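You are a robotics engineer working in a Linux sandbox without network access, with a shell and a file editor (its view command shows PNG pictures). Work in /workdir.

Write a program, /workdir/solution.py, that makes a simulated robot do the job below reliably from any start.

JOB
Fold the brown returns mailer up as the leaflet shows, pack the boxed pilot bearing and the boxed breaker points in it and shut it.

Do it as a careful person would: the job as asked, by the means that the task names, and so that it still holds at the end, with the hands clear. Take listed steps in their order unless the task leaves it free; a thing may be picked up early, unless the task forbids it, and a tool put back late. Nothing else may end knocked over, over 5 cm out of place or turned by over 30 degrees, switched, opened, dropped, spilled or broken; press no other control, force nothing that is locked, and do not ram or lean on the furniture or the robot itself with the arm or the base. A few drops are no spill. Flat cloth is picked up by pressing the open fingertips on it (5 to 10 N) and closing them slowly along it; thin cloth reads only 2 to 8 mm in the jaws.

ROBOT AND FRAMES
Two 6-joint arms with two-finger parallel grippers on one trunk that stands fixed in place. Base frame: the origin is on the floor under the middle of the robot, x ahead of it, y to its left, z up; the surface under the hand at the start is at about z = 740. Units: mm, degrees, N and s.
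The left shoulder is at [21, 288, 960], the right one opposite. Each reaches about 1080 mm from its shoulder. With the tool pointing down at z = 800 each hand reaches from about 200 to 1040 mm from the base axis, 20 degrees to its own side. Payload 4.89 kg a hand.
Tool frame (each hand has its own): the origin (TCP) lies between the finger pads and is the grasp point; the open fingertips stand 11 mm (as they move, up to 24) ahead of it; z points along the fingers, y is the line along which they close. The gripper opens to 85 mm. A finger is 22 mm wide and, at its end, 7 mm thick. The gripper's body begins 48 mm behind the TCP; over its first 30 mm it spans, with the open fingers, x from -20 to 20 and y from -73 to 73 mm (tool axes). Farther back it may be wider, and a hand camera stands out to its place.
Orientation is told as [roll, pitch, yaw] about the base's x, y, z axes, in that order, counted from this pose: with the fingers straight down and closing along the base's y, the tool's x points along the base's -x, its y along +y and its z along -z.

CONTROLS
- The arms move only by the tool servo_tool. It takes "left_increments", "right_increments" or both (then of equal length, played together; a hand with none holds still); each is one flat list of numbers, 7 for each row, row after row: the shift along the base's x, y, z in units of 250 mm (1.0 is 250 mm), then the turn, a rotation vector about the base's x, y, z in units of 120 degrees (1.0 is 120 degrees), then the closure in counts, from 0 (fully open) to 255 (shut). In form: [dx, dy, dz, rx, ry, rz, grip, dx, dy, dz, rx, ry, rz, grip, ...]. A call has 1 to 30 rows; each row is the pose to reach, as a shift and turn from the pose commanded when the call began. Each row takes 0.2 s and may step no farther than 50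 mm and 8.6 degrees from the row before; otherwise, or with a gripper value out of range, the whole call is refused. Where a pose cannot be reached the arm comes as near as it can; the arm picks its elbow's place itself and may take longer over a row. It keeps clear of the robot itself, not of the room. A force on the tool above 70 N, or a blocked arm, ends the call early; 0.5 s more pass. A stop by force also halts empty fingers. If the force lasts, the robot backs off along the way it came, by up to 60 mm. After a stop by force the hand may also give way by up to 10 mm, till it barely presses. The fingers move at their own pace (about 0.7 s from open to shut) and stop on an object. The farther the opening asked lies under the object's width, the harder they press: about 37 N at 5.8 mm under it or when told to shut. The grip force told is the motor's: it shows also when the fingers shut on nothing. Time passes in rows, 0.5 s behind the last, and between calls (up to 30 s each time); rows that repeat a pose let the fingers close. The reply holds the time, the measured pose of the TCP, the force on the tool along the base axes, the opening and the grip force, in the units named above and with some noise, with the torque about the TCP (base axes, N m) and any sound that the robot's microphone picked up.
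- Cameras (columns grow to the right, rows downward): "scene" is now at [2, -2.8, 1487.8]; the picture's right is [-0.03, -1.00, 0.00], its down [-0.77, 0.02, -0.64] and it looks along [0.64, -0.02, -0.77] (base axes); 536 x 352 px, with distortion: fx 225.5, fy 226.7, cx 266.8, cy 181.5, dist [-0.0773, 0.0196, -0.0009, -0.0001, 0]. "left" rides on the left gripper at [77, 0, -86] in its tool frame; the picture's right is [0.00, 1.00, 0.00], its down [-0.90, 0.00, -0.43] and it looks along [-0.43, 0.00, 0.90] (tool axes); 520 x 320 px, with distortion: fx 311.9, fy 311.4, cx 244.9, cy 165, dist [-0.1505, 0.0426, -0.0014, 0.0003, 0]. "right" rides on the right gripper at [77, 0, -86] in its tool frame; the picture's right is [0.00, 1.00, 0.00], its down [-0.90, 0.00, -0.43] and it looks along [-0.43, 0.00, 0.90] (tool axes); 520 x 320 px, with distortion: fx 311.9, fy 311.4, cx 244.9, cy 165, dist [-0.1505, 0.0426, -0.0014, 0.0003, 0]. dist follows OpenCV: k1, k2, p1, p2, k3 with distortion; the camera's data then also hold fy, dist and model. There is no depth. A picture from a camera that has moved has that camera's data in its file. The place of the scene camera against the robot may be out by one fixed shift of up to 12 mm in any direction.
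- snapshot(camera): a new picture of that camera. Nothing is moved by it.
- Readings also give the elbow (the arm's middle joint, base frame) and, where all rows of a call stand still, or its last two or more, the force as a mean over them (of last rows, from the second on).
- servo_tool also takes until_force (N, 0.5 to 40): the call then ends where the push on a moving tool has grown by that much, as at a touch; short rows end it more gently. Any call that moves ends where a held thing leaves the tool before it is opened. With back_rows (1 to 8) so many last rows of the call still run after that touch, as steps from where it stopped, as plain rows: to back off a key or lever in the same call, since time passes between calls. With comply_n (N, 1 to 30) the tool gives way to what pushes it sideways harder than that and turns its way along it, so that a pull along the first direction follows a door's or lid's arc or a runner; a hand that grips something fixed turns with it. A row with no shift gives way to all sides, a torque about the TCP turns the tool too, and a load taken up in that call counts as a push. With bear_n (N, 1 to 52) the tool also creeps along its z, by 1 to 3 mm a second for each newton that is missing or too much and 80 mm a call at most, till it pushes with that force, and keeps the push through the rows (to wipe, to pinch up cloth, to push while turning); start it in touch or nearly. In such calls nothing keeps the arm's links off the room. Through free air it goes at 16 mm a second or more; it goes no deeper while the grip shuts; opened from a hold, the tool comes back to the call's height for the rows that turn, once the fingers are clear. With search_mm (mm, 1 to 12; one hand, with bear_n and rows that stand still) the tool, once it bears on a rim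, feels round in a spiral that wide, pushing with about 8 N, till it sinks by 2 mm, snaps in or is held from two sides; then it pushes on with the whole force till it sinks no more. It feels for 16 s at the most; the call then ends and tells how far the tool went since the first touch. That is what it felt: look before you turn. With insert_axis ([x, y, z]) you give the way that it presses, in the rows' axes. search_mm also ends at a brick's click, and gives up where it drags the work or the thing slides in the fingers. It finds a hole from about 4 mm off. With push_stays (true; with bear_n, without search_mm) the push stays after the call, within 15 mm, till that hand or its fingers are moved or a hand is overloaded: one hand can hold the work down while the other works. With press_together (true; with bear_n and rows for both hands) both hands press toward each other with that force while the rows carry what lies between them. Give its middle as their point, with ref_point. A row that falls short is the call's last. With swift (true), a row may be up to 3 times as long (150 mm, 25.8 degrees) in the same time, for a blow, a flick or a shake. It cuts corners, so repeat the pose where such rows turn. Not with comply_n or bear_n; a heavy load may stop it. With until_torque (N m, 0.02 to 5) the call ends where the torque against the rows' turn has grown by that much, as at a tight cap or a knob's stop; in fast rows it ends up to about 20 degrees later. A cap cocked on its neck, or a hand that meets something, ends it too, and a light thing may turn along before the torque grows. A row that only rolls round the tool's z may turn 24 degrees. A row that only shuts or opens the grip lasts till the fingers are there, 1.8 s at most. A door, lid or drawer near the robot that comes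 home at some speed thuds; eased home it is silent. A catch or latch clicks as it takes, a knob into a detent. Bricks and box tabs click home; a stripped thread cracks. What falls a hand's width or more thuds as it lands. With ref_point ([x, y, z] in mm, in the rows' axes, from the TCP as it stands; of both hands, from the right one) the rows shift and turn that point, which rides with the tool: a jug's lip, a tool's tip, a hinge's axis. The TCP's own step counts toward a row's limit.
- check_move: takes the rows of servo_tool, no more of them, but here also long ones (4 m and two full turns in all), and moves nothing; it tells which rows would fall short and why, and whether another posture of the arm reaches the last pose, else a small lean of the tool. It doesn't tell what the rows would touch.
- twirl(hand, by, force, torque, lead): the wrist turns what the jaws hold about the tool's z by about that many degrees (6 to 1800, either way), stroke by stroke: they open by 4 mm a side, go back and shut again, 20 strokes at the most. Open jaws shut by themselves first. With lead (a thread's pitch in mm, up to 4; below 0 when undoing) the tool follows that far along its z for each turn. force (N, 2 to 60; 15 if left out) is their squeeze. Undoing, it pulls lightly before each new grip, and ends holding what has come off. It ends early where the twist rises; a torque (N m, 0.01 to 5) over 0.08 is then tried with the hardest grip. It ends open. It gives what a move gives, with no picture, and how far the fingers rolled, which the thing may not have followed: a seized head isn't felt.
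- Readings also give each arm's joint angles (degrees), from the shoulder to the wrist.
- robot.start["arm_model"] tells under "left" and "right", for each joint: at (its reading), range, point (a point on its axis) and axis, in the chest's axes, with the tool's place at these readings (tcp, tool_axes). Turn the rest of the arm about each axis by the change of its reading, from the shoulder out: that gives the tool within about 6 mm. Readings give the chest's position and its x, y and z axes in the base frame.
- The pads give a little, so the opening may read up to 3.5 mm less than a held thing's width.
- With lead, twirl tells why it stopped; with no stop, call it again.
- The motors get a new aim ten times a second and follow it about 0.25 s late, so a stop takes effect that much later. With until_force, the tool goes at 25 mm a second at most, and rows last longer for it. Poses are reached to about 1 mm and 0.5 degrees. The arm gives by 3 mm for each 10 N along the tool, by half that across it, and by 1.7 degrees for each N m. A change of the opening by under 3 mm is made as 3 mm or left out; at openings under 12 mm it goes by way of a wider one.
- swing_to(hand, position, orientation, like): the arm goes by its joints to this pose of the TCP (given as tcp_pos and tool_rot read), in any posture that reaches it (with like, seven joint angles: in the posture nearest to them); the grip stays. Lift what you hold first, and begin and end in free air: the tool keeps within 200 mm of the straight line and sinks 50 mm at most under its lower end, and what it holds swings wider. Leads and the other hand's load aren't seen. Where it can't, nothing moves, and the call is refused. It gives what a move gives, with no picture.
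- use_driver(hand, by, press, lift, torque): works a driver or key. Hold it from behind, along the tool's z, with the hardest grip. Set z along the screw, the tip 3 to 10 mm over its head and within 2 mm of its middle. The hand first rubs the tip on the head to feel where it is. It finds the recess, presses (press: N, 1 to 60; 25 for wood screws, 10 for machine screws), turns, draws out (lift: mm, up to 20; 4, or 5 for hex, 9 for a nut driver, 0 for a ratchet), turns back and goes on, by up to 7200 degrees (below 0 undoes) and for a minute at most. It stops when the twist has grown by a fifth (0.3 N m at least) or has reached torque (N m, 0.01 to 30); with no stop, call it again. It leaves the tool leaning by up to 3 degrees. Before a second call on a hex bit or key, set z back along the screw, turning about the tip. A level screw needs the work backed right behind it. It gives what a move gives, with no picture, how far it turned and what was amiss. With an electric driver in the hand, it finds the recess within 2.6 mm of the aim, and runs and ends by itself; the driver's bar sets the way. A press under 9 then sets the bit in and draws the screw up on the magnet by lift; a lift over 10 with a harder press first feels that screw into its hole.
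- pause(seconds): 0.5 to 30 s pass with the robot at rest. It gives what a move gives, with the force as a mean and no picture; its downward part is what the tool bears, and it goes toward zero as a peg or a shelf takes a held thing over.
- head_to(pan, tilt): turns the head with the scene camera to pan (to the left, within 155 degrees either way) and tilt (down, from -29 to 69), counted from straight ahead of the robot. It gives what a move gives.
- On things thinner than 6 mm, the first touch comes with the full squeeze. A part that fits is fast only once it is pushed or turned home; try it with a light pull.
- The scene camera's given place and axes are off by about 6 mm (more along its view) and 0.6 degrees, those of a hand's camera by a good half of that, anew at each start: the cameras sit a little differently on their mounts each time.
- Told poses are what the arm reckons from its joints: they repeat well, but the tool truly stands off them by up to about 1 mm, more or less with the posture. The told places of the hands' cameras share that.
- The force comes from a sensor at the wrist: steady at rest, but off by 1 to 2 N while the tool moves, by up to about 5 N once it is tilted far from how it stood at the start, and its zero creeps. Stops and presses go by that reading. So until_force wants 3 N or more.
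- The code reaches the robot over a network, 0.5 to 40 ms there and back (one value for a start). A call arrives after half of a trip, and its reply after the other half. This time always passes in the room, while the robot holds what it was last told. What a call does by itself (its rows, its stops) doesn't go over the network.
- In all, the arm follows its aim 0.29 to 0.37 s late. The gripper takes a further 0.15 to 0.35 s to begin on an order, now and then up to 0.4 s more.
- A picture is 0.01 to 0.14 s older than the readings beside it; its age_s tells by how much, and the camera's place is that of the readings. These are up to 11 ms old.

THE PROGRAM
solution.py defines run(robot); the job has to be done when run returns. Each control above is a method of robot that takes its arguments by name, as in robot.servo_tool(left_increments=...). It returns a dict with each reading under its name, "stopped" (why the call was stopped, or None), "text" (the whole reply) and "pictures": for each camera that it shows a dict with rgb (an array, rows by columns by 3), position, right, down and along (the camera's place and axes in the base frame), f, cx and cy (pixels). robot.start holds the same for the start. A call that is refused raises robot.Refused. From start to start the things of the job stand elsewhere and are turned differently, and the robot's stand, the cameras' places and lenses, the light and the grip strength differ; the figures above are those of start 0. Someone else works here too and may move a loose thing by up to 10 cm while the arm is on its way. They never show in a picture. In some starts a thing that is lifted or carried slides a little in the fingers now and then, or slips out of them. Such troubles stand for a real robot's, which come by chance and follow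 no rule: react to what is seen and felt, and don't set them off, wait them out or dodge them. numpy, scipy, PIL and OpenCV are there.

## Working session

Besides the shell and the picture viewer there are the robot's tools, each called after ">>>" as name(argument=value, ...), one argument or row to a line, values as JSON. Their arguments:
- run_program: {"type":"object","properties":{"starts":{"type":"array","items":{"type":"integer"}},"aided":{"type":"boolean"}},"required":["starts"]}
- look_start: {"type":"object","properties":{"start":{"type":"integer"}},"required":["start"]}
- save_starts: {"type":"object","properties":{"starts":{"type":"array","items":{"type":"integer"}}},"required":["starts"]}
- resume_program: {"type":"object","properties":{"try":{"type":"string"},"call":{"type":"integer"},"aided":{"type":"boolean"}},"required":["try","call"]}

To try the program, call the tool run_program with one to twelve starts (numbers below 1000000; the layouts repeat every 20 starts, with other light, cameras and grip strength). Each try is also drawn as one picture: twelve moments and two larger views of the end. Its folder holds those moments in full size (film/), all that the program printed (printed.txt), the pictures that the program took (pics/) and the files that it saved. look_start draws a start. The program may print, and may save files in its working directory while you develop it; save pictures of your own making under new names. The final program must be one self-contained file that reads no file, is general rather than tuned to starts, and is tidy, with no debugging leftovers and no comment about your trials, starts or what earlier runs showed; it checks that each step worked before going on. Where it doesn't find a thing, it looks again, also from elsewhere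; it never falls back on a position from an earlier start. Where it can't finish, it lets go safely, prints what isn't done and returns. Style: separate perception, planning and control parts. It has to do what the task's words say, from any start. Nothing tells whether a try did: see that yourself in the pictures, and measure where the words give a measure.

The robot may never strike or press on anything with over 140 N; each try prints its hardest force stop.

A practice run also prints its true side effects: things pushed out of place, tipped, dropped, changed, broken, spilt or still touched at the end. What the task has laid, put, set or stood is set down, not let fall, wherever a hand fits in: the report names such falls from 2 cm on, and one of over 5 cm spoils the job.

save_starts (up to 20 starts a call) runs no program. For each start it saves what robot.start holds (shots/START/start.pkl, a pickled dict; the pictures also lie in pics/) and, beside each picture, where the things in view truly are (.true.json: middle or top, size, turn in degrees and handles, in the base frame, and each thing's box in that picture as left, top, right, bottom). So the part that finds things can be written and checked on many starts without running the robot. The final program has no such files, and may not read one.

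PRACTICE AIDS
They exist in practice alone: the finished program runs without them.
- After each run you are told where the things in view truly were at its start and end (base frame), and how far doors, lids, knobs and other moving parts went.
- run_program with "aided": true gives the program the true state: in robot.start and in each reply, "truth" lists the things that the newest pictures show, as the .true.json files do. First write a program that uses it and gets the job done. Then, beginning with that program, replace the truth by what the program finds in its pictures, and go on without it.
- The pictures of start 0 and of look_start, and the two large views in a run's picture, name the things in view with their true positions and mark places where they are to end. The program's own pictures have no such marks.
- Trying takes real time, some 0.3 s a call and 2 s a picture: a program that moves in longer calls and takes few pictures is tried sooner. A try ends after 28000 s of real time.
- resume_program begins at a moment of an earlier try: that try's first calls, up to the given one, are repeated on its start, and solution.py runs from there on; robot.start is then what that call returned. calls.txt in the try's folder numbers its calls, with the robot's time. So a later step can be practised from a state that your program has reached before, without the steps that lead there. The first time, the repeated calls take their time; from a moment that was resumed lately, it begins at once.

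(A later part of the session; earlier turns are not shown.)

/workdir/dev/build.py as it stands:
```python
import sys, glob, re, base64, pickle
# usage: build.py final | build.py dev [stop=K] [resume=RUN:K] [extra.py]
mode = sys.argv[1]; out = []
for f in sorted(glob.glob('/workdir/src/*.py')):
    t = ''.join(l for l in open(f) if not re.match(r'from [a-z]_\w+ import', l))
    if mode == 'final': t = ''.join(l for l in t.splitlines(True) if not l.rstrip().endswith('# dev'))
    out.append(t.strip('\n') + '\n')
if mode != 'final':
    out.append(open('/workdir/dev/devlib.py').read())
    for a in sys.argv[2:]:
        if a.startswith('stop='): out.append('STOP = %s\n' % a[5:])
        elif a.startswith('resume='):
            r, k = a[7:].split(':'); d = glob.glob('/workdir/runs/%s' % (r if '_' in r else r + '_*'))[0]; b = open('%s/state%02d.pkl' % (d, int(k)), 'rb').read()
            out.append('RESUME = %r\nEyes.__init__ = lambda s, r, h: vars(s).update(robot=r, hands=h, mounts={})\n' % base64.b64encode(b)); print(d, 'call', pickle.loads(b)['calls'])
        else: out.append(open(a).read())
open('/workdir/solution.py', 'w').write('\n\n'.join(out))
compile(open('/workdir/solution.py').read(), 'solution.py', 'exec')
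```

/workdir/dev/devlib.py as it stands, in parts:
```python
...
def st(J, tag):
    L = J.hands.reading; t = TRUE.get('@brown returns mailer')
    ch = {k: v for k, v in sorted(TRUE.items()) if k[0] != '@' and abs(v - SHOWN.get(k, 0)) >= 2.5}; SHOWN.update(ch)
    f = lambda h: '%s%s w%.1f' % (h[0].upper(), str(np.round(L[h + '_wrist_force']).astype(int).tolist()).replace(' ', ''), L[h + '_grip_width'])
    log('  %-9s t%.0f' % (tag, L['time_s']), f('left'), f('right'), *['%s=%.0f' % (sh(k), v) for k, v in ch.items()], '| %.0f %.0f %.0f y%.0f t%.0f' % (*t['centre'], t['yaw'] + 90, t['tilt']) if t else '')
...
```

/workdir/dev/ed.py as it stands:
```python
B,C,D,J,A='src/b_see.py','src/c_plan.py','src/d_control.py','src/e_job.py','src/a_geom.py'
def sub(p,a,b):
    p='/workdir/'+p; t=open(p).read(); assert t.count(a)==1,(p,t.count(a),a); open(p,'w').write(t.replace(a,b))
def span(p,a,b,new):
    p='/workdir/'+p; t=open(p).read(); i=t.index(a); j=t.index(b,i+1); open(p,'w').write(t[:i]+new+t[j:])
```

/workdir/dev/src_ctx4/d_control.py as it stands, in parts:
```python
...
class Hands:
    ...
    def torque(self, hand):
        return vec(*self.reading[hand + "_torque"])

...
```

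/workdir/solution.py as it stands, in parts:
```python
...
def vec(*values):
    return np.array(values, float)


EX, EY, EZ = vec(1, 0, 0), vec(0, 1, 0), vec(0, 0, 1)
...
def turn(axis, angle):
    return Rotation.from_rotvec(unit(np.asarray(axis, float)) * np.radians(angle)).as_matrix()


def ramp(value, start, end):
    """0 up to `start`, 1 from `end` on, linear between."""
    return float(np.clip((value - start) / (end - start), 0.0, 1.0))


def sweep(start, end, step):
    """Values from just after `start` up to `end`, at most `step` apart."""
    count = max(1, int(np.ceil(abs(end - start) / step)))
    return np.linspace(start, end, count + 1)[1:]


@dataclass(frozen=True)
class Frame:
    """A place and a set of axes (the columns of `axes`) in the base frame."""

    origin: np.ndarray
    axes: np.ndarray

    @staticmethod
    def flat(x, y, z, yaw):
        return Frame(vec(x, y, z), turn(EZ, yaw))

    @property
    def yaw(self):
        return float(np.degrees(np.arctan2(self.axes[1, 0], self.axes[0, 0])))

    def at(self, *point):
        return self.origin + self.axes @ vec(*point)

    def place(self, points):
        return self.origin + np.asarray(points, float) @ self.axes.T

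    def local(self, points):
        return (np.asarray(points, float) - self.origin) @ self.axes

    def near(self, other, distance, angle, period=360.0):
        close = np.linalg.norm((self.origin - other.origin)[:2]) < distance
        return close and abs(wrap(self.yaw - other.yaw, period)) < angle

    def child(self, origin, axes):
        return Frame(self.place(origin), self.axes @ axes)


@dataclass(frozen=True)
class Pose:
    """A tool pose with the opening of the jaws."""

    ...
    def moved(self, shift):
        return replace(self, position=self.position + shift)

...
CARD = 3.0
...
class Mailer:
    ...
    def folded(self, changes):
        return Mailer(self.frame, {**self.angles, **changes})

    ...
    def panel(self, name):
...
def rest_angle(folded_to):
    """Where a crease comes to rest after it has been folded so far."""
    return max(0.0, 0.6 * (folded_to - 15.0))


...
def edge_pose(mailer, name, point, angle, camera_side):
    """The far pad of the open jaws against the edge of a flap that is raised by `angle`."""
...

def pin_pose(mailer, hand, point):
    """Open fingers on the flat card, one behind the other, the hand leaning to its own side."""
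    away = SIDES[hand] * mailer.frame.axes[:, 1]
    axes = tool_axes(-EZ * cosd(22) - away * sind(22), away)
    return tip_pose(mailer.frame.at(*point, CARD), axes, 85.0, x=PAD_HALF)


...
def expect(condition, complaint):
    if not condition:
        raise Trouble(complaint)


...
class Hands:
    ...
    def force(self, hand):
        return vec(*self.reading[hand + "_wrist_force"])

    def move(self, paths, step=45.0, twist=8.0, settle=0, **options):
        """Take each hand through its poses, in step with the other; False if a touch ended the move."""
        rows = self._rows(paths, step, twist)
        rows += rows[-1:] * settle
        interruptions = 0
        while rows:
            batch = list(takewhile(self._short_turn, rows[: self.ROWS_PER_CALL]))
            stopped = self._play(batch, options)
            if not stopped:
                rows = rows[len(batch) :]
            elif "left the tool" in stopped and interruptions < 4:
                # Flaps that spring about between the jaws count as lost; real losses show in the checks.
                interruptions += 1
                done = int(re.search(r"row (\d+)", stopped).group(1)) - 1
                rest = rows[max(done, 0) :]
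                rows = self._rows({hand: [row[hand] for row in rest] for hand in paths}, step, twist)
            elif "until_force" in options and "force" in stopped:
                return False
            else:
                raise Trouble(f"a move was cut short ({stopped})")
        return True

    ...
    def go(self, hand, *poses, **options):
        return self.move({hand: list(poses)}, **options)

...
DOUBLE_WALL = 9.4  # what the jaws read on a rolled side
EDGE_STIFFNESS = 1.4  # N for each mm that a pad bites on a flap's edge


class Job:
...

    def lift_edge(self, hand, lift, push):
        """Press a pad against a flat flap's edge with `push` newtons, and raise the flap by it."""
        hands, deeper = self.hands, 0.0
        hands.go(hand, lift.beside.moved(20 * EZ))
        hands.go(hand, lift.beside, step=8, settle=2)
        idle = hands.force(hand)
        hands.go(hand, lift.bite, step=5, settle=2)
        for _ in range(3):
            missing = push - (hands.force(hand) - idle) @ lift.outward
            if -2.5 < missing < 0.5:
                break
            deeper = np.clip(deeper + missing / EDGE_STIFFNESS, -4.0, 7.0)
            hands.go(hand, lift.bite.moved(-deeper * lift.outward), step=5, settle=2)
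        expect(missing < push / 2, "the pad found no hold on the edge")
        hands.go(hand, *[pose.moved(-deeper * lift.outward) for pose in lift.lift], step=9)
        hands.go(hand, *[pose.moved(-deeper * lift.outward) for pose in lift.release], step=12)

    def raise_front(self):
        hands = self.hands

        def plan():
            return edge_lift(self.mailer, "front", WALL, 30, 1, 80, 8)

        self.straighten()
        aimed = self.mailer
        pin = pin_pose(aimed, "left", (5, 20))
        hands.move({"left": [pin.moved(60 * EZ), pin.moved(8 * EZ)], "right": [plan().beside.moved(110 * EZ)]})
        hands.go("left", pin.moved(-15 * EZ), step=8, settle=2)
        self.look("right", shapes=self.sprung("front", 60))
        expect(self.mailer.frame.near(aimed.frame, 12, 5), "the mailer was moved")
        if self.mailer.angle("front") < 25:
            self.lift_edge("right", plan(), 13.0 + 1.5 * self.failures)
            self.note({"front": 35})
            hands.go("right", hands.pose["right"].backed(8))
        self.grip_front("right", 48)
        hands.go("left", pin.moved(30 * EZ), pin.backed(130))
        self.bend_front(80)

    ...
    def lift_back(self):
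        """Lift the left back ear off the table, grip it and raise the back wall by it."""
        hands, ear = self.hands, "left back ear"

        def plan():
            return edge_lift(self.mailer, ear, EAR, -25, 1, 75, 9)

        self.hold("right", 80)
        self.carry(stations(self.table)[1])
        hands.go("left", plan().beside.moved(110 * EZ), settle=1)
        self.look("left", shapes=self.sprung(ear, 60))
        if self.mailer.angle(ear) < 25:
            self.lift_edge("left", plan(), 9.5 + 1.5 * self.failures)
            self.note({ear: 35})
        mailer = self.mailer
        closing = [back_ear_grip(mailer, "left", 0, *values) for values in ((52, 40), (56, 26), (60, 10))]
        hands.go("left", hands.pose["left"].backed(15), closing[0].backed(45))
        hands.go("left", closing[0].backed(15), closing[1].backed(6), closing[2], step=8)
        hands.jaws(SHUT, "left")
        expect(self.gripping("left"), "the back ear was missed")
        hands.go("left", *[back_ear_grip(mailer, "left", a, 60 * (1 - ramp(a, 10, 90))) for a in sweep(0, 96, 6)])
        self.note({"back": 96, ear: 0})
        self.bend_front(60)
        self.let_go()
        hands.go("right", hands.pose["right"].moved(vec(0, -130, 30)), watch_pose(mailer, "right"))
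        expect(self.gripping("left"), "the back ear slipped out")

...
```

```bash
cd /workdir && python3 - <<'EOF'
import sys; sys.path.insert(0,'dev')
from ed import *
span(C,'''@dataclass(frozen=True)
class EdgeLift:''','def pin_pose','''@dataclass(frozen=True)
class EdgeLift:
    """Raising a flat flap by the friction of one pad, which bites on its edge at `spot`."""

    outward: np.ndarray
    spot: np.ndarray
    beside: Pose
    bite: Pose
    lift: list
    release: list

    def corrected(self, poses, deeper, swing):
        """These poses for a bite that is so much deeper, and swung about the upright through the spot."""
        rotation, spot = turn(EZ, swing), self.spot - deeper * self.outward
        return [Pose(spot + rotation @ (p.position - self.spot), rotation @ p.axes, p.opening) for p in poses]


def edge_lift(mailer, name, length, along, camera_side, top, bite):
    """The fingertip comes along the table, bearing on it lightly so as not to ride up over the edge."""

    def pose(radius, angle):
        return edge_pose(mailer, name, (radius, along), angle, camera_side)

    rest, flat = rest_angle(top), mailer.folded({name: 0.0}).panel(name)
    return EdgeLift(
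        outward=flat.axes[:, 0],
        spot=flat.at(length - bite, along, -CARD / 2),
        beside=pose(length + 9, 0).moved(-2.5 * EZ),
        bite=pose(length - bite, 0).moved(-2.0 * EZ),
        lift=[pose(length - bite, angle) for angle in sweep(0, top, 5)],
        release=[pose(length - bite * ramp(a, rest, top), a) for a in sweep(top, rest, 8)] + [pose(length + 8, rest)],
    )


''')
sub(D,'''    def move(self, paths''','''    def torque(self, hand, lever):
        """The torque on the tool in N mm, about the point that lies at `lever` from the TCP."""
        return 1000 * vec(*self.reading[hand + "_torque"]) - np.cross(lever, self.force(hand))

    def move(self, paths''')
span(J,'    def lift_edge','    def raise_front','''    def lift_edge(self, hand, lift, push):
        """Press a pad against a flat flap's edge with `push` newtons, and raise the flap by it.

        A pad that bears with one corner slips off, so it is first swung till it feels the push near its middle.
        """
        hands, lever, deeper, swing = self.hands, lift.spot - lift.bite.position, 0.0, 0.0
        hands.go(hand, lift.beside.moved(20 * EZ))
        hands.go(hand, lift.beside, step=8, settle=2)
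        idle_force, idle_torque = hands.force(hand), hands.torque(hand, lever)
        for _ in range(7):
            bite = deeper, swing
            hands.go(hand, *lift.corrected([lift.bite], *bite), step=5, settle=2)
            missing = push - (hands.force(hand) - idle_force) @ lift.outward
            off_middle = (hands.torque(hand, lever) - idle_torque)[2] / push
            st(self, 'bite %.1f off %.0f d %.1f s %.1f' % (missing, off_middle, deeper, swing))  # dev
            if abs(missing) > 1.5:
                deeper = np.clip(deeper + missing / EDGE_STIFFNESS, -4.0, 7.0)
            if abs(off_middle) > 4:
                swing += np.clip(off_middle * PAD_SWING, -1.5, 1.5)
            if bite == (deeper, swing):
                break
        expect(missing < push / 2, "the pad found no hold on the edge")
        hands.go(hand, *lift.corrected(lift.lift, *bite), step=9)
        st(self, 'lifted')  # dev
        hands.go(hand, *lift.corrected(lift.release, *bite), step=12)

''')
sub(J,'''EDGE_STIFFNESS = 1.4  # N for each mm that a pad bites on a flap's edge
''','''EDGE_STIFFNESS = 1.6  # N for each mm that a pad bites on a flap's edge
PAD_SWING = 0.14  # degrees of swing that shift the push on such a pad by a millimetre
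''')
sub(J,'13.0 + 1.5 * self.failures','12.5 + self.failures')
sub(J,'9.5 + 1.5 * self.failures','9.5 + self.failures')
EOF
python3 dev/build.py dev stop=4 && grep -n "^def rest_angle" -A4 solution.py
```

```text
245:def rest_angle(folded_to):
246-    """Where a crease comes to rest after it has been folded so far."""
247-    return max(0.0, 0.6 * (folded_to - 15.0))
248-
249-
```

>>> run_program(
  starts=[247,153,172,143,174,117],
  aided=true,
)

```text
start 247: the program ran to its end; ended at 127 s after 79 calls; force stops 0; side effects: none; picture: runs/093_start247/film.png
truly, at the start (base frame, mm): brown returns mailer middle [607.0, 46.0, 741.0], turned -78.0 degrees; boxed pilot bearing middle [665.0, 317.0, 749.0], turned 128.0 degrees; brown returns mailer inside top [611.0, 47.0, 743.0], turned -78.0 degrees; boxed breaker points middle [635.0, -292.0, 749.0], turned -62.0 degrees; brown returns mailer left inner wall middle [568.0, 231.0, 741.0], turned to -0.0 degrees (shut 90.0, open 0.0); brown returns mailer left wall top middle [575.0, 198.0, 741.0], turned to -0.0 degrees (shut 90.0, open 0.0); brown returns mailer left outer wall middle [582.0, 164.0, 741.0], turned to -0.0 degrees (shut 90.0, open 0.0); brown returns mailer left back ear middle [665.0, 168.0, 741.0], turned to 0.0 degrees (shut 90.0, open 0.0); brown returns mailer left front ear middle [505.0, 135.0, 741.0], turned to -0.0 degrees (shut 90.0, open 0.0); brown returns mailer left lid wing middle [747.0, 178.0, 741.0], turned to 0.0 degrees (shut 90.0, open 0.0); brown returns mailer right inner wall middle [645.0, -138.0, 741.0], turned to -0.0 degrees (shut 90.0, open 0.0); brown returns mailer right wall top middle [638.0, -105.0, 741.0], turned to -0.0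 degrees (shut 90.0, open 0.0); brown returns mailer right front ear middle [549.0, -75.0, 741.0], turned to -0.0 degrees (shut 90.0, open 0.0); brown returns mailer right outer wall middle [631.0, -71.0, 741.0], turned to -0.0 degrees (shut 90.0, open 0.0); brown returns mailer back wall middle [688.0, 63.0, 741.0], turned to -0.0 degrees (shut 90.0, open 0.0); brown returns mailer front wall middle [526.0, 30.0, 741.0], turned to 0.0 degrees (shut 90.0, open 0.0)
truly, at the end (base frame, mm): brown returns mailer middle [544.0, -2.0, 741.0], turned -90.0 degrees; boxed pilot bearing middle [665.0, 317.0, 749.0], turned 128.0 degrees; brown returns mailer inside top [548.0, -2.0, 743.0], turned -90.0 degrees; boxed breaker points middle [681.0, -306.0, 749.0], turned -62.0 degrees; brown returns mailer tuck flap middle [584.0, -2.0, 932.0], turned to -0.0 degrees (shut 90.0, open 0.0); brown returns mailer right lid wing middle [589.0, -102.0, 854.0], turned to 0.2 degrees (shut 90.0, open 0.0); brown returns mailer left lid wing middle [589.0, 98.0, 854.0], turned to 0.0 degrees (shut 90.0, open 0.0); brown returns mailer lid middle [589.0, -2.0, 854.0], turned to 0.1 degrees (shut 90.0, open 0.0); brown returns mailer right front ear middle [469.0, -110.0, 760.0], turned to 0.0 degrees (shut 90.0, open 0.0); brown returns mailer left front ear middle [469.0, 105.0, 761.0], turned to 0.9 degrees (shut 90.0, open 0.0); brown returns mailer left back ear middle [598.0, 105.0, 772.0], turned to -11.0 degrees (shut 90.0, open 0.0); brown returns mailer left wall top middle [544.0, 153.0, 742.0], turned to 0.9 degrees (shut 90.0, open 0.0); brown returns mailer left inner wall middle [544.0, 187.0, 743.0], turned to 0.7 degrees (shut 90.0, open 0.0); brown returns mailer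 right wall top middle [544.0, -157.0, 742.0], turned to 0.5 degrees (shut 90.0, open 0.0); brown returns mailer right back ear middle [605.0, -107.0, 772.0], turned to -30.0 degrees (shut 90.0, open 0.0); brown returns mailer left outer wall middle [544.0, 118.0, 742.0], turned to 0.5 degrees (shut 90.0, open 0.0)
truly, parts that move: brown returns mailer left inner wall turns from 90 (shut) to 0 (open) degrees: -0 at the start, -0 to 0.7 on the way, 0.7 at the end; brown returns mailer left wall top turns from 90 (shut) to 0 (open) degrees: -0 at the start, -0 to 5.7 on the way, 0.9 at the end; brown returns mailer left outer wall turns from 90 (shut) to 0 (open) degrees: -0 at the start, -0 to 5.1 on the way, 0.5 at the end; brown returns mailer left back ear turns from 90 (shut) to 0 (open) degrees: 0 at the start, -51 to 71.8 on the way, -11 at the end; brown returns mailer left front ear turns from 90 (shut) to 0 (open) degrees: -0 at the start, -0 to 1.3 on the way, 0.9 at the end; brown returns mailer left lid wing turns from 90 (shut) to 0 (open) degrees: 0 at the start, 0 to 0 on the way, 0 at the end; brown returns mailer right inner wall turns from 90 (shut) to 0 (open) degrees: -0 at the start, -0 to -0 on the way, -0 at the end; brown returns mailer right wall top turns from 90 (shut) to 0 (open) degrees: -0 at the start, -0 to 0.6 on the way, 0.5 at the end
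The mailer is folded, packed and shut.

start 153: the program ran to its end; ended at 138 s after 90 calls; force stops 0; side effects: none; picture: runs/093_start153/film.png
truly, at the start (base frame, mm): brown returns mailer middle [524.0, -52.0, 741.0], turned -113.0 degrees; boxed pilot bearing middle [629.0, 281.0, 749.0], turned 53.0 degrees; brown returns mailer inside top [528.0, -54.0, 743.0], turned -113.0 degrees; boxed breaker points middle [570.0, -309.0, 749.0], turned -2.0 degrees; brown returns mailer right lid wing middle [637.0, -208.0, 741.0], turned to 0.0 degrees (shut 90.0, open 0.0); brown returns mailer right back ear middle [558.0, -183.0, 741.0], turned to 0.0 degrees (shut 90.0, open 0.0); brown returns mailer left inner wall middle [597.0, 122.0, 741.0], turned to -0.0 degrees (shut 90.0, open 0.0); brown returns mailer left front ear middle [490.0, 78.0, 741.0], turned to -0.0 degrees (shut 90.0, open 0.0); brown returns mailer left wall top middle [584.0, 90.0, 741.0], turned to -0.0 degrees (shut 90.0, open 0.0); brown returns mailer right inner wall middle [451.0, -226.0, 741.0], turned to -0.0 degrees (shut 90.0, open 0.0); brown returns mailer left outer wall middle [570.0, 58.0, 741.0], turned to -0.0 degrees (shut 90.0, open 0.0); brown returns mailer right wall top middle [464.0, -195.0, 741.0], turned to -0.0 degrees (shut 90.0, open 0.0); brown returns mailer tuck flap middle [747.0, -146.0, 741.0], turned to -0.0 degrees (shut 90.0, open 0.0); brown returns mailer lid middle [676.0, -116.0, 741.0], turned to -0.0 degrees (shut 90.0, open 0.0); brown returns mailer right outer wall middle [478.0, -163.0, 741.0], turned to -0.0 degrees (shut 90.0, open 0.0); brown returns mailer back wall middle [601.0, -85.0, 741.0], turned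 to -0.0 degrees (shut 90.0, open 0.0)
truly, at the end (base frame, mm): brown returns mailer middle [543.0, -4.0, 741.0], turned -85.0 degrees; boxed pilot bearing middle [680.0, 305.0, 749.0], turned 52.0 degrees; brown returns mailer inside top [547.0, -3.0, 743.0], turned -85.0 degrees; boxed breaker points middle [681.0, -309.0, 749.0], turned -2.0 degrees; brown returns mailer left lid wing middle [581.0, 100.0, 854.0], turned to 0.7 degrees (shut 90.0, open 0.0); brown returns mailer tuck flap middle [587.0, 0.0, 932.0], turned to -0.0 degrees (shut 90.0, open 0.0); brown returns mailer right lid wing middle [599.0, -99.0, 854.0], turned to 0.0 degrees (shut 90.0, open 0.0); brown returns mailer right front ear middle [480.0, -117.0, 763.0], turned to 0.0 degrees (shut 90.0, open 0.0); brown returns mailer left front ear middle [461.0, 97.0, 763.0], turned to 0.1 degrees (shut 90.0, open 0.0); brown returns mailer lid middle [590.0, 1.0, 854.0], turned to 0.9 degrees (shut 90.0, open 0.0); brown returns mailer left back ear middle [587.0, 108.0, 772.0], turned to -8.3 degrees (shut 90.0, open 0.0); brown returns mailer left inner wall middle [526.0, 184.0, 743.0], turned to 1.1 degrees (shut 90.0, open 0.0); brown returns mailer left wall top middle [529.0, 151.0, 742.0], turned to 0.6 degrees (shut 90.0, open 0.0); brown returns mailer left outer wall middle [532.0, 116.0, 742.0], turned to 0.5 degrees (shut 90.0, open 0.0); brown returns mailer front wall middle [470.0, -10.0, 764.0], turned to 45.0 degrees (shut 90.0, open 0.0); brown returns mailer right wall top middle [557.0, -158.0, 742.0], turned to 0.0 degrees (shut 90.0, open 0.0)
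truly, parts that move: brown returns mailer right lid wing turns from 90 (shut) to 0 (open) degrees: 0 at the start, 0 to 0 on the way, 0 at the end; brown returns mailer right back ear turns from 90 (shut) to 0 (open) degrees: 0 at the start, -49 to 0.2 on the way, -25.9 at the end; brown returns mailer left inner wall turns from 90 (shut) to 0 (open) degrees: -0 at the start, -0 to 1.9 on the way, 1.1 at the end; brown returns mailer left front ear turns from 90 (shut) to 0 (open) degrees: -0 at the start, -0 to 0.2 on the way, 0.1 at the end; brown returns mailer left wall top turns from 90 (shut) to 0 (open) degrees: -0 at the start, -0 to 7.1 on the way, 0.6 at the end; brown returns mailer right inner wall turns from 90 (shut) to 0 (open) degrees: -0 at the start, -0 to -0 on the way, -0 at the end; brown returns mailer left outer wall turns from 90 (shut) to 0 (open) degrees: -0 at the start, -0 to 4.6 on the way, 0.5 at the end; brown returns mailer right wall top turns from 90 (shut) to 0 (open) degrees: -0 at the start, -0 to 0.9 on the way, 0 at the end
The mailer is folded, packed and shut.

start 172: the program ran to its end; ended at 125 s after 78 calls; force stops 0; side effects: none; picture: runs/093_start172/film.png
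truly, at the start (base frame, mm): brown returns mailer middle [690.0, -28.0, 741.0], turned -60.0 degrees; boxed pilot bearing middle [730.0, 228.0, 749.0], turned 158.0 degrees; brown returns mailer inside top [693.0, -26.0, 743.0], turned -60.0 degrees; boxed breaker points middle [724.0, -306.0, 749.0], turned 77.0 degrees; brown returns mailer left back ear middle [706.0, 105.0, 741.0], turned to 0.0 degrees (shut 90.0, open 0.0); brown returns mailer left lid wing middle [782.0, 140.0, 741.0], turned to 0.0 degrees (shut 90.0, open 0.0); brown returns mailer left inner wall middle [595.0, 135.0, 741.0], turned to -0.0 degrees (shut 90.0, open 0.0); brown returns mailer left wall top middle [612.0, 106.0, 741.0], turned to -0.0 degrees (shut 90.0, open 0.0); brown returns mailer left outer wall middle [630.0, 75.0, 741.0], turned to -0.0 degrees (shut 90.0, open 0.0); brown returns mailer back wall middle [762.0, 13.0, 741.0], turned to -0.0 degrees (shut 90.0, open 0.0); brown returns mailer lid middle [832.0, 54.0, 741.0], turned to -0.0 degrees (shut 90.0, open 0.0); brown returns mailer right front ear middle [673.0, -162.0, 741.0], turned to -0.0 degrees (shut 90.0, open 0.0); brown returns mailer left front ear middle [565.0, 24.0, 741.0], turned to -0.0 degrees (shut 90.0, open 0.0); brown returns mailer tuck flap middle [899.0, 93.0, 741.0], turned to -0.0 degrees (shut 90.0, open 0.0); brown returns mailer front wall middle [618.0, -70.0, 741.0], turned to 0.0 degrees (shut 90.0, open 0.0); brown returns mailer right wall top middle [767.0, -163.0, 741.0], turned to -0.0 degrees (shut 90.0, open 0.0)
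truly, at the end (base frame, mm): brown returns mailer middle [540.0, -3.0, 741.0], turned -89.0 degrees; boxed pilot bearing middle [732.0, 304.0, 749.0], turned 158.0 degrees; brown returns mailer inside top [544.0, -3.0, 743.0], turned -89.0 degrees; boxed breaker points middle [724.0, -306.0, 749.0], turned 77.0 degrees; brown returns mailer left lid wing middle [582.0, 98.0, 854.0], turned to 0.7 degrees (shut 90.0, open 0.0); brown returns mailer tuck flap middle [579.0, -2.0, 932.0], turned to 0.0 degrees (shut 90.0, open 0.0); brown returns mailer right lid wing middle [587.0, -102.0, 854.0], turned to 0.0 degrees (shut 90.0, open 0.0); brown returns mailer right front ear middle [469.0, -112.0, 762.0], turned to 0.1 degrees (shut 90.0, open 0.0); brown returns mailer left front ear middle [464.0, 103.0, 763.0], turned to 0.2 degrees (shut 90.0, open 0.0); brown returns mailer lid middle [585.0, -2.0, 854.0], turned to 1.4 degrees (shut 90.0, open 0.0); brown returns mailer left back ear middle [591.0, 105.0, 772.0], turned to -8.8 degrees (shut 90.0, open 0.0); brown returns mailer left wall top middle [536.0, 152.0, 742.0], turned to 0.8 degrees (shut 90.0, open 0.0); brown returns mailer left inner wall middle [536.0, 186.0, 743.0], turned to 0.8 degrees (shut 90.0, open 0.0); brown returns mailer right wall top middle [543.0, -158.0, 742.0], turned to -0.0 degrees (shut 90.0, open 0.0); brown returns mailer left outer wall middle [537.0, 117.0, 742.0], turned to 0.4 degrees (shut 90.0, open 0.0); brown returns mailer right back ear middle [603.0, -107.0, 772.0], turned to -28.1 degrees (shut 90.0, open 0.0)
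truly, parts that move: brown returns mailer left back ear turns from 90 (shut) to 0 (open) degrees: 0 at the start, -50.1 to 74.3 on the way, -8.8 at the end; brown returns mailer left lid wing turns from 90 (shut) to 0 (open) degrees: 0 at the start, 0 to 0.7 on the way, 0.7 at the end; brown returns mailer left inner wall turns from 90 (shut) to 0 (open) degrees: -0 at the start, -0 to 0.8 on the way, 0.8 at the end; brown returns mailer left wall top turns from 90 (shut) to 0 (open) degrees: -0 at the start, -0 to 5.2 on the way, 0.8 at the end; brown returns mailer left outer wall turns from 90 (shut) to 0 (open) degrees: -0 at the start, -0 to 4.8 on the way, 0.4 at the end; brown returns mailer back wall turns from 90 (shut) to 0 (open) degrees: -0 at the start, -0 to 154.4 on the way, 92.8 at the end; brown returns mailer lid turns from 90 (shut) to 0 (open) degrees: -0 at the start, -0 to 1.6 on the way, 1.4 at the end; brown returns mailer right front ear turns from 90 (shut) to 0 (open) degrees: -0 at the start, -0 to 0.1 on the way, 0.1 at the end
The mailer is folded, packed and shut.

start 143: the program ran to its end; ended at 180 s after 120 calls; force stops 0; side effects: none; picture: runs/093_start143/film.png
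truly, at the start (base frame, mm): brown returns mailer middle [626.0, 154.0, 741.0], turned -73.0 degrees; boxed pilot bearing middle [664.0, 433.0, 749.0], turned -121.0 degrees; brown returns mailer inside top [630.0, 155.0, 743.0], turned -73.0 degrees; boxed breaker points middle [645.0, -235.0, 749.0], turned 106.0 degrees; brown returns mailer left inner wall middle [571.0, 334.0, 741.0], turned to -0.0 degrees (shut 90.0, open 0.0); brown returns mailer left wall top middle [581.0, 302.0, 741.0], turned to -0.0 degrees (shut 90.0, open 0.0); brown returns mailer left outer wall middle [591.0, 269.0, 741.0], turned to -0.0 degrees (shut 90.0, open 0.0); brown returns mailer left back ear middle [673.0, 281.0, 741.0], turned to 0.0 degrees (shut 90.0, open 0.0); brown returns mailer left front ear middle [517.0, 233.0, 741.0], turned to -0.0 degrees (shut 90.0, open 0.0); brown returns mailer left lid wing middle [754.0, 298.0, 741.0], turned to 0.0 degrees (shut 90.0, open 0.0); brown returns mailer back wall middle [706.0, 178.0, 741.0], turned to -0.0 degrees (shut 90.0, open 0.0); brown returns mailer front wall middle [547.0, 130.0, 741.0], turned to 0.0 degrees (shut 90.0, open 0.0); brown returns mailer lid middle [783.0, 202.0, 741.0], turned to -0.0 degrees (shut 90.0, open 0.0); brown returns mailer right inner wall middle [681.0, -27.0, 741.0], turned to -0.0 degrees (shut 90.0, open 0.0); brown returns mailer right front ear middle [579.0, 27.0, 741.0], turned to -0.0 degrees (shut 90.0, open 0.0); brown returns mailer right wall top middle [671.0, 6.0, 741.0], turned to -0.0 degrees (shut 90.0, open 0.0)
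truly, at the end (base frame, mm): brown returns mailer middle [540.0, 1.0, 741.0], turned -90.0 degrees; boxed pilot bearing middle [664.0, 433.0, 749.0], turned -121.0 degrees; brown returns mailer inside top [544.0, 1.0, 743.0], turned -90.0 degrees; boxed breaker points middle [681.0, -307.0, 749.0], turned 106.0 degrees; brown returns mailer right lid wing middle [585.0, -99.0, 854.0], turned to 0.1 degrees (shut 90.0, open 0.0); brown returns mailer tuck flap middle [582.0, 1.0, 932.0], turned to -0.0 degrees (shut 90.0, open 0.0); brown returns mailer left lid wing middle [586.0, 101.0, 854.0], turned to 0.1 degrees (shut 90.0, open 0.0); brown returns mailer lid middle [586.0, 1.0, 854.0], turned to 0.1 degrees (shut 90.0, open 0.0); brown returns mailer right front ear middle [466.0, -106.0, 762.0], turned to 0.0 degrees (shut 90.0, open 0.0); brown returns mailer left front ear middle [467.0, 109.0, 762.0], turned to 0.4 degrees (shut 90.0, open 0.0); brown returns mailer left back ear middle [595.0, 108.0, 772.0], turned to -10.6 degrees (shut 90.0, open 0.0); brown returns mailer left wall top middle [541.0, 156.0, 742.0], turned to 0.9 degrees (shut 90.0, open 0.0); brown returns mailer right wall top middle [540.0, -154.0, 742.0], turned to 0.4 degrees (shut 90.0, open 0.0); brown returns mailer left inner wall middle [541.0, 190.0, 743.0], turned to 1.0 degrees (shut 90.0, open 0.0); brown returns mailer right back ear middle [601.0, -104.0, 772.0], turned to -29.2 degrees (shut 90.0, open 0.0); brown returns mailer right outer wall middle [540.0, -119.0, 741.0], turned to -0.0 degrees (shut 90.0, open 0.0)
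truly, parts that move: brown returns mailer left inner wall turns from 90 (shut) to 0 (open) degrees: -0 at the start, -0 to 1 on the way, 1 at the end; brown returns mailer left wall top turns from 90 (shut) to 0 (open) degrees: -0 at the start, -0 to 6.1 on the way, 0.9 at the end; brown returns mailer left outer wall turns from 90 (shut) to 0 (open) degrees: -0 at the start, -0 to 4.9 on the way, 0.4 at the end; brown returns mailer left back ear turns from 90 (shut) to 0 (open) degrees: 0 at the start, -50.7 to 71.6 on the way, -10.6 at the end; brown returns mailer left front ear turns from 90 (shut) to 0 (open) degrees: -0 at the start, -0 to 0.7 on the way, 0.4 at the end; brown returns mailer left lid wing turns from 90 (shut) to 0 (open) degrees: 0 at the start, 0 to 0.1 on the way, 0.1 at the end; brown returns mailer back wall turns from 90 (shut) to 0 (open) degrees: -0 at the start, -0 to 154.9 on the way, 93 at the end; brown returns mailer front wall turns from 90 (shut) to 0 (open) degrees: 0 at the start, 0 to 79.8 on the way, 42.5 at the end
Could not raise the front wall: the front wall was missed
The mailer is folded, packed and shut.

start 174: the program ran to its end; ended at 143 s after 91 calls; force stops 0; side effects: none; picture: runs/093_start174/film.png
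truly, at the start (base frame, mm): brown returns mailer middle [492.0, 24.0, 741.0], turned -108.0 degrees; boxed pilot bearing middle [566.0, 336.0, 749.0], turned 123.0 degrees; brown returns mailer inside top [496.0, 23.0, 743.0], turned -108.0 degrees; boxed breaker points middle [625.0, -239.0, 749.0], turned -26.0 degrees; brown returns mailer right lid wing middle [616.0, -122.0, 741.0], turned to 0.0 degrees (shut 90.0, open 0.0); brown returns mailer left inner wall middle [551.0, 204.0, 741.0], turned to -0.0 degrees (shut 90.0, open 0.0); brown returns mailer left wall top middle [540.0, 171.0, 741.0], turned to -0.0 degrees (shut 90.0, open 0.0); brown returns mailer left outer wall middle [529.0, 138.0, 741.0], turned to -0.0 degrees (shut 90.0, open 0.0); brown returns mailer right back ear middle [536.0, -103.0, 741.0], turned to 0.0 degrees (shut 90.0, open 0.0); brown returns mailer left back ear middle [603.0, 101.0, 741.0], turned to 0.0 degrees (shut 90.0, open 0.0); brown returns mailer tuck flap middle [722.0, -51.0, 741.0], turned to -0.0 degrees (shut 90.0, open 0.0); brown returns mailer left front ear middle [448.0, 152.0, 741.0], turned to -0.0 degrees (shut 90.0, open 0.0); brown returns mailer lid middle [648.0, -27.0, 741.0], turned to -0.0 degrees (shut 90.0, open 0.0); brown returns mailer left lid wing middle [679.0, 68.0, 741.0], turned to 0.0 degrees (shut 90.0, open 0.0); brown returns mailer right inner wall middle [433.0, -155.0, 741.0], turned to -0.0 degrees (shut 90.0, open 0.0); brown returns mailer right wall top middle [443.0, -123.0, 741.0], turned to -0.0 degrees (shut 90.0, open 0.0)
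truly, at the end (base frame, mm): brown returns mailer middle [544.0, -3.0, 741.0], turned -89.0 degrees; boxed pilot bearing middle [569.0, 436.0, 749.0], turned 122.0 degrees; brown returns mailer inside top [548.0, -3.0, 743.0], turned -89.0 degrees; boxed breaker points middle [681.0, -305.0, 749.0], turned -27.0 degrees; brown returns mailer tuck flap middle [585.0, -3.0, 932.0], turned to -0.0 degrees (shut 90.0, open 0.0); brown returns mailer left lid wing middle [589.0, 97.0, 854.0], turned to -1.3 degrees (shut 90.0, open 0.0); brown returns mailer right lid wing middle [591.0, -103.0, 854.0], turned to 0.1 degrees (shut 90.0, open 0.0); brown returns mailer right front ear middle [472.0, -111.0, 762.0], turned to 0.0 degrees (shut 90.0, open 0.0); brown returns mailer left front ear middle [470.0, 104.0, 763.0], turned to 0.2 degrees (shut 90.0, open 0.0); brown returns mailer lid middle [590.0, -3.0, 854.0], turned to 1.2 degrees (shut 90.0, open 0.0); brown returns mailer left back ear middle [597.0, 105.0, 772.0], turned to -8.6 degrees (shut 90.0, open 0.0); brown returns mailer left wall top middle [543.0, 152.0, 742.0], turned to 0.8 degrees (shut 90.0, open 0.0); brown returns mailer left inner wall middle [542.0, 186.0, 744.0], turned to 0.8 degrees (shut 90.0, open 0.0); brown returns mailer left outer wall middle [543.0, 117.0, 742.0], turned to 0.7 degrees (shut 90.0, open 0.0); brown returns mailer right wall top middle [545.0, -158.0, 742.0], turned to 0.3 degrees (shut 90.0, open 0.0); brown returns mailer right outer wall middle [545.0, -123.0, 742.0], turned to 0.0 degrees (shut 90.0, open 0.0)
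truly, parts that move: brown returns mailer right lid wing turns from 90 (shut) to 0 (open) degrees: 0 at the start, 0 to 0.1 on the way, 0.1 at the end; brown returns mailer left inner wall turns from 90 (shut) to 0 (open) degrees: -0 at the start, -0 to 0.8 on the way, 0.8 at the end; brown returns mailer left wall top turns from 90 (shut) to 0 (open) degrees: -0 at the start, -0 to 6.5 on the way, 0.8 at the end; brown returns mailer left outer wall turns from 90 (shut) to 0 (open) degrees: -0 at the start, -0 to 4.8 on the way, 0.7 at the end; brown returns mailer right back ear turns from 90 (shut) to 0 (open) degrees: 0 at the start, -51.3 to 0.2 on the way, -27.5 at the end; brown returns mailer left back ear turns from 90 (shut) to 0 (open) degrees: 0 at the start, -49.4 to 73.3 on the way, -8.6 at the end; brown returns mailer tuck flap turns from 90 (shut) to 0 (open) degrees: -0 at the start, -0 to -0 on the way, -0 at the end; brown returns mailer left front ear turns from 90 (shut) to 0 (open) degrees: -0 at the start, -0 to 0.4 on the way, 0.2 at the end
The mailer is folded, packed and shut.

start 117: the program ran to its end; ended at 130 s after 83 calls; force stops 0; side effects: none; picture: runs/093_start117/film.png
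truly, at the start (base frame, mm): brown returns mailer middle [659.0, -85.0, 741.0], turned -87.0 degrees; boxed pilot bearing middle [654.0, 281.0, 749.0], turned 104.0 degrees; brown returns mailer inside top [663.0, -85.0, 743.0], turned -87.0 degrees; boxed breaker points middle [731.0, -444.0, 749.0], turned 55.0 degrees; brown returns mailer right front ear middle [583.0, -197.0, 741.0], turned to -0.0 degrees (shut 90.0, open 0.0); brown returns mailer left inner wall middle [650.0, 103.0, 741.0], turned to -0.0 degrees (shut 90.0, open 0.0); brown returns mailer right inner wall middle [668.0, -274.0, 741.0], turned to -0.0 degrees (shut 90.0, open 0.0); brown returns mailer right wall top middle [666.0, -240.0, 741.0], turned to -0.0 degrees (shut 90.0, open 0.0); brown returns mailer right outer wall middle [665.0, -205.0, 741.0], turned to -0.0 degrees (shut 90.0, open 0.0); brown returns mailer left wall top middle [651.0, 69.0, 741.0], turned to -0.0 degrees (shut 90.0, open 0.0); brown returns mailer left outer wall middle [653.0, 35.0, 741.0], turned to -0.0 degrees (shut 90.0, open 0.0); brown returns mailer front wall middle [576.0, -89.0, 741.0], turned to 0.0 degrees (shut 90.0, open 0.0); brown returns mailer left back ear middle [735.0, 26.0, 741.0], turned to 0.0 degrees (shut 90.0, open 0.0); brown returns mailer left front ear middle [572.0, 18.0, 741.0], turned to -0.0 degrees (shut 90.0, open 0.0); brown returns mailer left lid wing middle [818.0, 23.0, 741.0], turned to 0.0 degrees (shut 90.0, open 0.0); brown returns mailer right back ear middle [746.0, -189.0, 741.0], turned to 0.0 degrees (shut 90.0, open 0.0)
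truly, at the end (base frame, mm): brown returns mailer middle [546.0, -5.0, 741.0], turned -88.0 degrees; boxed pilot bearing middle [681.0, 306.0, 749.0], turned 104.0 degrees; brown returns mailer inside top [550.0, -5.0, 743.0], turned -88.0 degrees; boxed breaker points middle [731.0, -444.0, 749.0], turned 55.0 degrees; brown returns mailer left lid wing middle [589.0, 96.0, 854.0], turned to 1.5 degrees (shut 90.0, open 0.0); brown returns mailer tuck flap middle [589.0, -4.0, 932.0], turned to -0.0 degrees (shut 90.0, open 0.0); brown returns mailer right lid wing middle [595.0, -104.0, 854.0], turned to 0.0 degrees (shut 90.0, open 0.0); brown returns mailer right front ear middle [475.0, -115.0, 762.0], turned to 0.1 degrees (shut 90.0, open 0.0); brown returns mailer left front ear middle [470.0, 100.0, 762.0], turned to 0.2 degrees (shut 90.0, open 0.0); brown returns mailer lid middle [593.0, -4.0, 854.0], turned to 1.5 degrees (shut 90.0, open 0.0); brown returns mailer left back ear middle [596.0, 103.0, 772.0], turned to -6.3 degrees (shut 90.0, open 0.0); brown returns mailer left wall top middle [541.0, 149.0, 742.0], turned to 1.0 degrees (shut 90.0, open 0.0); brown returns mailer left inner wall middle [540.0, 183.0, 743.0], turned to 0.6 degrees (shut 90.0, open 0.0); brown returns mailer left outer wall middle [542.0, 115.0, 742.0], turned to 0.5 degrees (shut 90.0, open 0.0); brown returns mailer right wall top middle [550.0, -160.0, 742.0], turned to 0.1 degrees (shut 90.0, open 0.0); brown returns mailer right outer wall middle [549.0, -125.0, 742.0], turned to 0.2 degrees (shut 90.0, open 0.0)
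truly, parts that move: brown returns mailer right front ear turns from 90 (shut) to 0 (open) degrees: -0 at the start, -0 to 0.1 on the way, 0.1 at the end; brown returns mailer left inner wall turns from 90 (shut) to 0 (open) degrees: -0 at the start, -0.1 to 0.6 on the way, 0.6 at the end; brown returns mailer right inner wall turns from 90 (shut) to 0 (open) degrees: -0 at the start, -0 to -0 on the way, -0 at the end; brown returns mailer right wall top turns from 90 (shut) to 0 (open) degrees: -0 at the start, -0 to 0.3 on the way, 0.1 at the end; brown returns mailer right outer wall turns from 90 (shut) to 0 (open) degrees: -0 at the start, -0 to 0.3 on the way, 0.2 at the end; brown returns mailer left wall top turns from 90 (shut) to 0 (open) degrees: -0 at the start, -0 to 3.1 on the way, 1 at the end; brown returns mailer left outer wall turns from 90 (shut) to 0 (open) degrees: -0 at the start, -0 to 4.5 on the way, 0.5 at the end; brown returns mailer front wall turns from 90 (shut) to 0 (open) degrees: 0 at the start, 0 to 79.3 on the way, 44.1 at the end
The mailer is folded, packed and shut.
```

```bash
cd /workdir && cp dev/final_087.py solution.py; for s in 247 153 172 143 174 117; do echo == $s; grep -E "^  (bite|lifted|TROUBLE|!!)" runs/093_start$s/log.txt | tr -s ' ' | cut -c1-150; done; grep -B3 -A12 "bite" runs/093_start143/log.txt | grep -v "^     " | sed -n 1,24p | cut -c1-160
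```

```text
== 247
 bite 3.7 off 6 d 0.0 s 0.0 t51 L[-5,2,31] w85.4 R[-10,0,5] w62.0 | 612 3 741 y3 t0
 bite 1.6 off 2 d 2.3 s 0.9 t52 L[-2,2,31] w86.2 R[-13,-1,6] w62.0 | 614 3 741 y3 t0
 bite 1.1 off 2 d 3.3 s 0.9 t54 L[-1,2,32] w86.2 R[-13,-1,6] w62.4 | 614 3 741 y3 t0
 lifted t57 L[4,1,29] w86.2 R[-12,1,-2] w62.0 front=70 | 616 3 741 y3 t0
 bite 0.6 off -1 d 0.0 s 0.0 t80 L[3,10,4] w60.8 R[-2,-4,12] w2.7 front=79 | 544 -4 741 y-1 t0
 lifted t84 L[3,3,3] w60.5 R[-3,-4,12] w3.1 Lbe=72 | 544 -4 741 y-1 t0
== 153
 bite 0.8 off 1 d 0.0 s 0.0 t67 L[-2,1,30] w86.0 R[-12,0,6] w63.2 | 564 0 741 y-3 t0
 lifted t71 L[5,-1,28] w86.0 R[-13,-3,6] w63.2 front=69 | 565 0 741 y-3 t0
 bite -1.3 off -6 d 0.0 s 0.0 t92 L[4,11,2] w62.0 R[-1,-6,8] w3.2 front=80 | 538 -4 741 y-1 t0
 bite 0.4 off 2 d 0.0 s -0.8 t93 L[4,9,3] w61.6 R[-1,-7,9] w3.2 | 538 -4 741 y-1 t0
 lifted t97 L[1,1,4] w61.2 R[-1,-7,10] w3.2 Lbe=75 | 539 -3 741 y-1 t0
== 172
 bite 0.5 off 3 d 0.0 s 0.0 t50 L[-2,-2,30] w85.7 R[-12,-2,4] w62.9 | 616 -7 741 y5 t0
 lifted t54 L[5,-1,28] w86.0 R[-15,-3,10] w63.2 front=70 | 617 -7 741 y5 t0
 bite -2.0 off -10 d 0.0 s 0.0 t77 L[2,12,5] w61.2 R[-4,-7,7] w3.1 front=80 | 540 -3 741 y-1 t0
 bite 0.8 off 0 d -1.2 s -1.4 t78 L[4,9,6] w60.9 R[-3,-6,6] w3.1 | 540 -4 741 y-1 t0
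 lifted t82 L[0,1,3] w60.5 R[-3,-6,7] w3.1 Lbe=74 | 540 -3 741 y-1 t0
== 143
 bite 2.1 off 1 d 0.0 s 0.0 t64 L[-3,2,30] w85.6 R[-11,0,4] w61.6 | 611 -1 741 y3 t0
 bite -1.2 off 3 d 1.3 s 0.0 t65 L[-1,2,30] w85.6 R[-14,-2,5] w62.0 | 612 -1 741 y3 t0
 lifted t70 L[-2,2,31] w86.0 R[0,0,-2] w59.6 | 613 -1 741 y4 t0
 TROUBLE the front wall was missed t79 L[-2,2,31] w86.0 R[1,-1,-2] w0.0 | 613 -1 741 y3 t0
 bite 1.9 off 4 d 0.0 s 0.0 t101 L[-5,2,30] w86.0 R[-12,-2,6] w62.4 | 613 2 741 y4 t0
 bite 1.0 off 5 d 1.2 s 0.0 t103 L[-4,2,30] w86.0 R[-13,-1,5] w62.8 | 613 2 741 y4 t0
 bite 0.8 off 1 d 1.2 s 0.7 t104 L[-3,2,30] w86.0 R[-13,-2,5] w62.8 | 614 2 741 y4 t0
 lifted t108 L[4,1,28] w86.0 R[-12,-2,-2] w62.4 front=70 | 615 2 741 y4 t0
 bite 1.5 off -7 d 0.0 s 0.0 t129 L[3,9,3] w61.6 R[-2,-6,8] w2.8 front=80 | 542 -2 741 y0 t0
 bite 2.8 off 2 d 0.0 s -1.0 t131 L[2,8,3] w61.6 R[-2,-6,7] w2.8 | 542 -3 741 y-1 t0
 bite 0.5 off 2 d 1.7 s -1.0 t132 L[4,10,3] w61.6 R[-2,-6,7] w3.2 | 542 -3 741 y-1 t0
 lifted t136 L[1,4,2] w61.2 R[-2,-5,8] w3.2 Lbe=72 | 542 -4 741 y-1 t0
== 174
 !! stopped in row 4 (left hand): the force on the tool changed by as much as was asked; the commanded pose now lies on the row's line, as far along a
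 bite 0.9 off 6 d 0.0 s 0.0 t68 L[-3,2,31] w86.1 R[-12,-1,5] w62.1 | 559 0 741 y-1 t0
 bite 0.7 off 1 d 0.0 s 0.8 t69 L[-3,2,31] w86.1 R[-12,0,5] w62.1 | 559 0 741 y-1 t0
 lifted t73 L[0,1,30] w86.1 R[-8,-1,3] w61.2 front=70 | 560 0 741 y-1 t0
 bite -1.6 off -4 d 0.0 s 0.0 t94 L[3,11,4] w61.5 R[-4,-6,5] w3.3 front=80 | 540 -4 741 y-1 t0
 bite 0.0 off 1 d -1.0 s -0.6 t96 L[2,9,4] w61.5 R[-4,-6,5] w3.3 | 540 -4 741 y-1 t0
 lifted t99 L[2,2,2] w61.2 R[-2,-5,3] w3.3 Lbe=73 | 541 -3 741 y-1 t0
== 117
 !! stopped in row 4 (left hand): the force on the tool changed by as much as was asked; the commanded pose now lies on the row's line, as far along a
 bite 4.0 off 3 d 0.0 s 0.0 t49 L[-2,1,28] w86.1 R[-9,0,2] w63.2 | 617 -3 741 y1 t0
 bite 0.4 off 5 d 2.5 s 0.0 t51 L[0,1,28] w86.1 R[-13,-3,4] w63.2 | 618 -3 741 y2 t0
 bite 2.1 off 0 d 2.5 s 0.7 t52 L[0,1,28] w86.1 R[-11,-2,2] w62.8 | 619 -3 741 y2 t0
 bite 0.1 off 2 d 3.8 s 0.7 t54 L[1,0,28] w86.1 R[-13,-2,3] w63.2 | 619 -3 741 y2 t0
 lifted t57 L[10,-1,27] w86.1 R[-14,-2,0] w63.6 front=69 | 620 -3 741 y2 t0
 bite 3.1 off -9 d 0.0 s 0.0 t80 L[3,8,4] w61.9 R[-1,-5,9] w3.1 front=79 | 543 -5 741 y-1 t0
 bite 1.1 off -6 d 1.9 s -1.3 t82 L[3,10,1] w62.4 R[-2,-6,10] w3.6 | 542 -6 741 y-2 t0
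 bite 1.8 off 2 d 1.9 s -2.1 t83 L[5,9,2] w61.9 R[-2,-6,10] w3.6 | 542 -6 741 y-2 t0
 bite 0.5 off 2 d 3.1 s -2.1 t84 L[3,11,2] w62.4 R[-2,-6,10] w3.6 | 542 -6 741 y-2 t0
 lifted t88 L[2,2,2] w61.5 R[-2,-4,10] w3.6 Lbe=74 | 542 -6 741 y-2 t0
  seen6 t0 611 1 y2.3 err -0.1 +1.9 -0.7
  seen7 t0 610 -2 y2.5 err -1.5 -0.6 -0.5
  bite 2.1 off 1 d 0.0 s 0.0 t64 L[-3,2,30] w85.6 R[-11,0,4] w61.6 | 611 -1 741 y3 t0
  bite -1.2 off 3 d 1.3 s 0.0 t65 L[-1,2,30] w85.6 R[-14,-2,5] w62.0 | 612 -1 741 y3 t0
  lifted    t70 L[-2,2,31] w86.0 R[0,0,-2] w59.6 | 613 -1 741 y4 t0
PRINT Could not raise the front wall: the front wall was missed
  TROUBLE the front wall was missed t79 L[-2,2,31] w86.0 R[1,-1,-2] w0.0 | 613 -1 741 y3 t0
  seen8 t0 612 3 y3.1 err +0.3 +1.1 -0.9 front=-0/0
  seen9 t0 612 2 y3.0 err +0.3 -0.2 -1.0 front=-0/0
  seen10 t0 611 1 y3.1 err -2.2 -1.5 -0.9 front=0/0
  bite 1.9 off 4 d 0.0 s 0.0 t101 L[-5,2,30] w86.0 R[-12,-2,6] w62.4 | 613 2 741 y4 t0
  bite 1.0 off 5 d 1.2 s 0.0 t103 L[-4,2,30] w86.0 R[-13,-1,5] w62.8 | 613 2 741 y4 t0
  bite 0.8 off 1 d 1.2 s 0.7 t104 L[-3,2,30] w86.0 R[-13,-2,5] w62.8 | 614 2 741 y4 t0
  lifted    t108 L[4,1,28] w86.0 R[-12,-2,-2] w62.4 front=70 | 615 2 741 y4 t0
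  holding   t116 L[-2,2,29] w86.4 R[3,0,1] w3.2 front=46 | 615 2 741 y4 t0
== 3 raise the back wall (call 91)
  seen11 t0 542 2 y-0.3 err -0.5 +2.5 -0.3
  bite 1.5 off -7 d 0.0 s 0.0 t129 L[3,9,3] w61.6 R[-2,-6,8] w2.8 front=80 | 542 -2 741 y0 t0
  bite 2.8 off 2 d 0.0 s -1.0 t131 L[2,8,3] w61.6 R[-2,-6,7] w2.8 | 542 -3 741 y-1 t0
  bite 0.5 off 2 d 1.7 s -1.0 t132 L[4,10,3] w61.6 R[-2,-6,7] w3.2 | 542 -3 741 y-1 t0
  lifted    t136 L[1,4,2] w61.2 R[-2,-5,8] w3.2 Lbe=72 | 542 -4 741 y-1 t0
  ear grip  t143 L[0,1,3] w2.8 R[0,0,6] w3.2 Lbe=60 | 543 0 741 y0 t0
  wall up   t147 L[0,0,-1] w3.2 R[1,1,5] w3.2 back=95 Lbe=-0 | 543 0 742 y0 t0
  lag right t151 2.8 mm 0.4 deg
```

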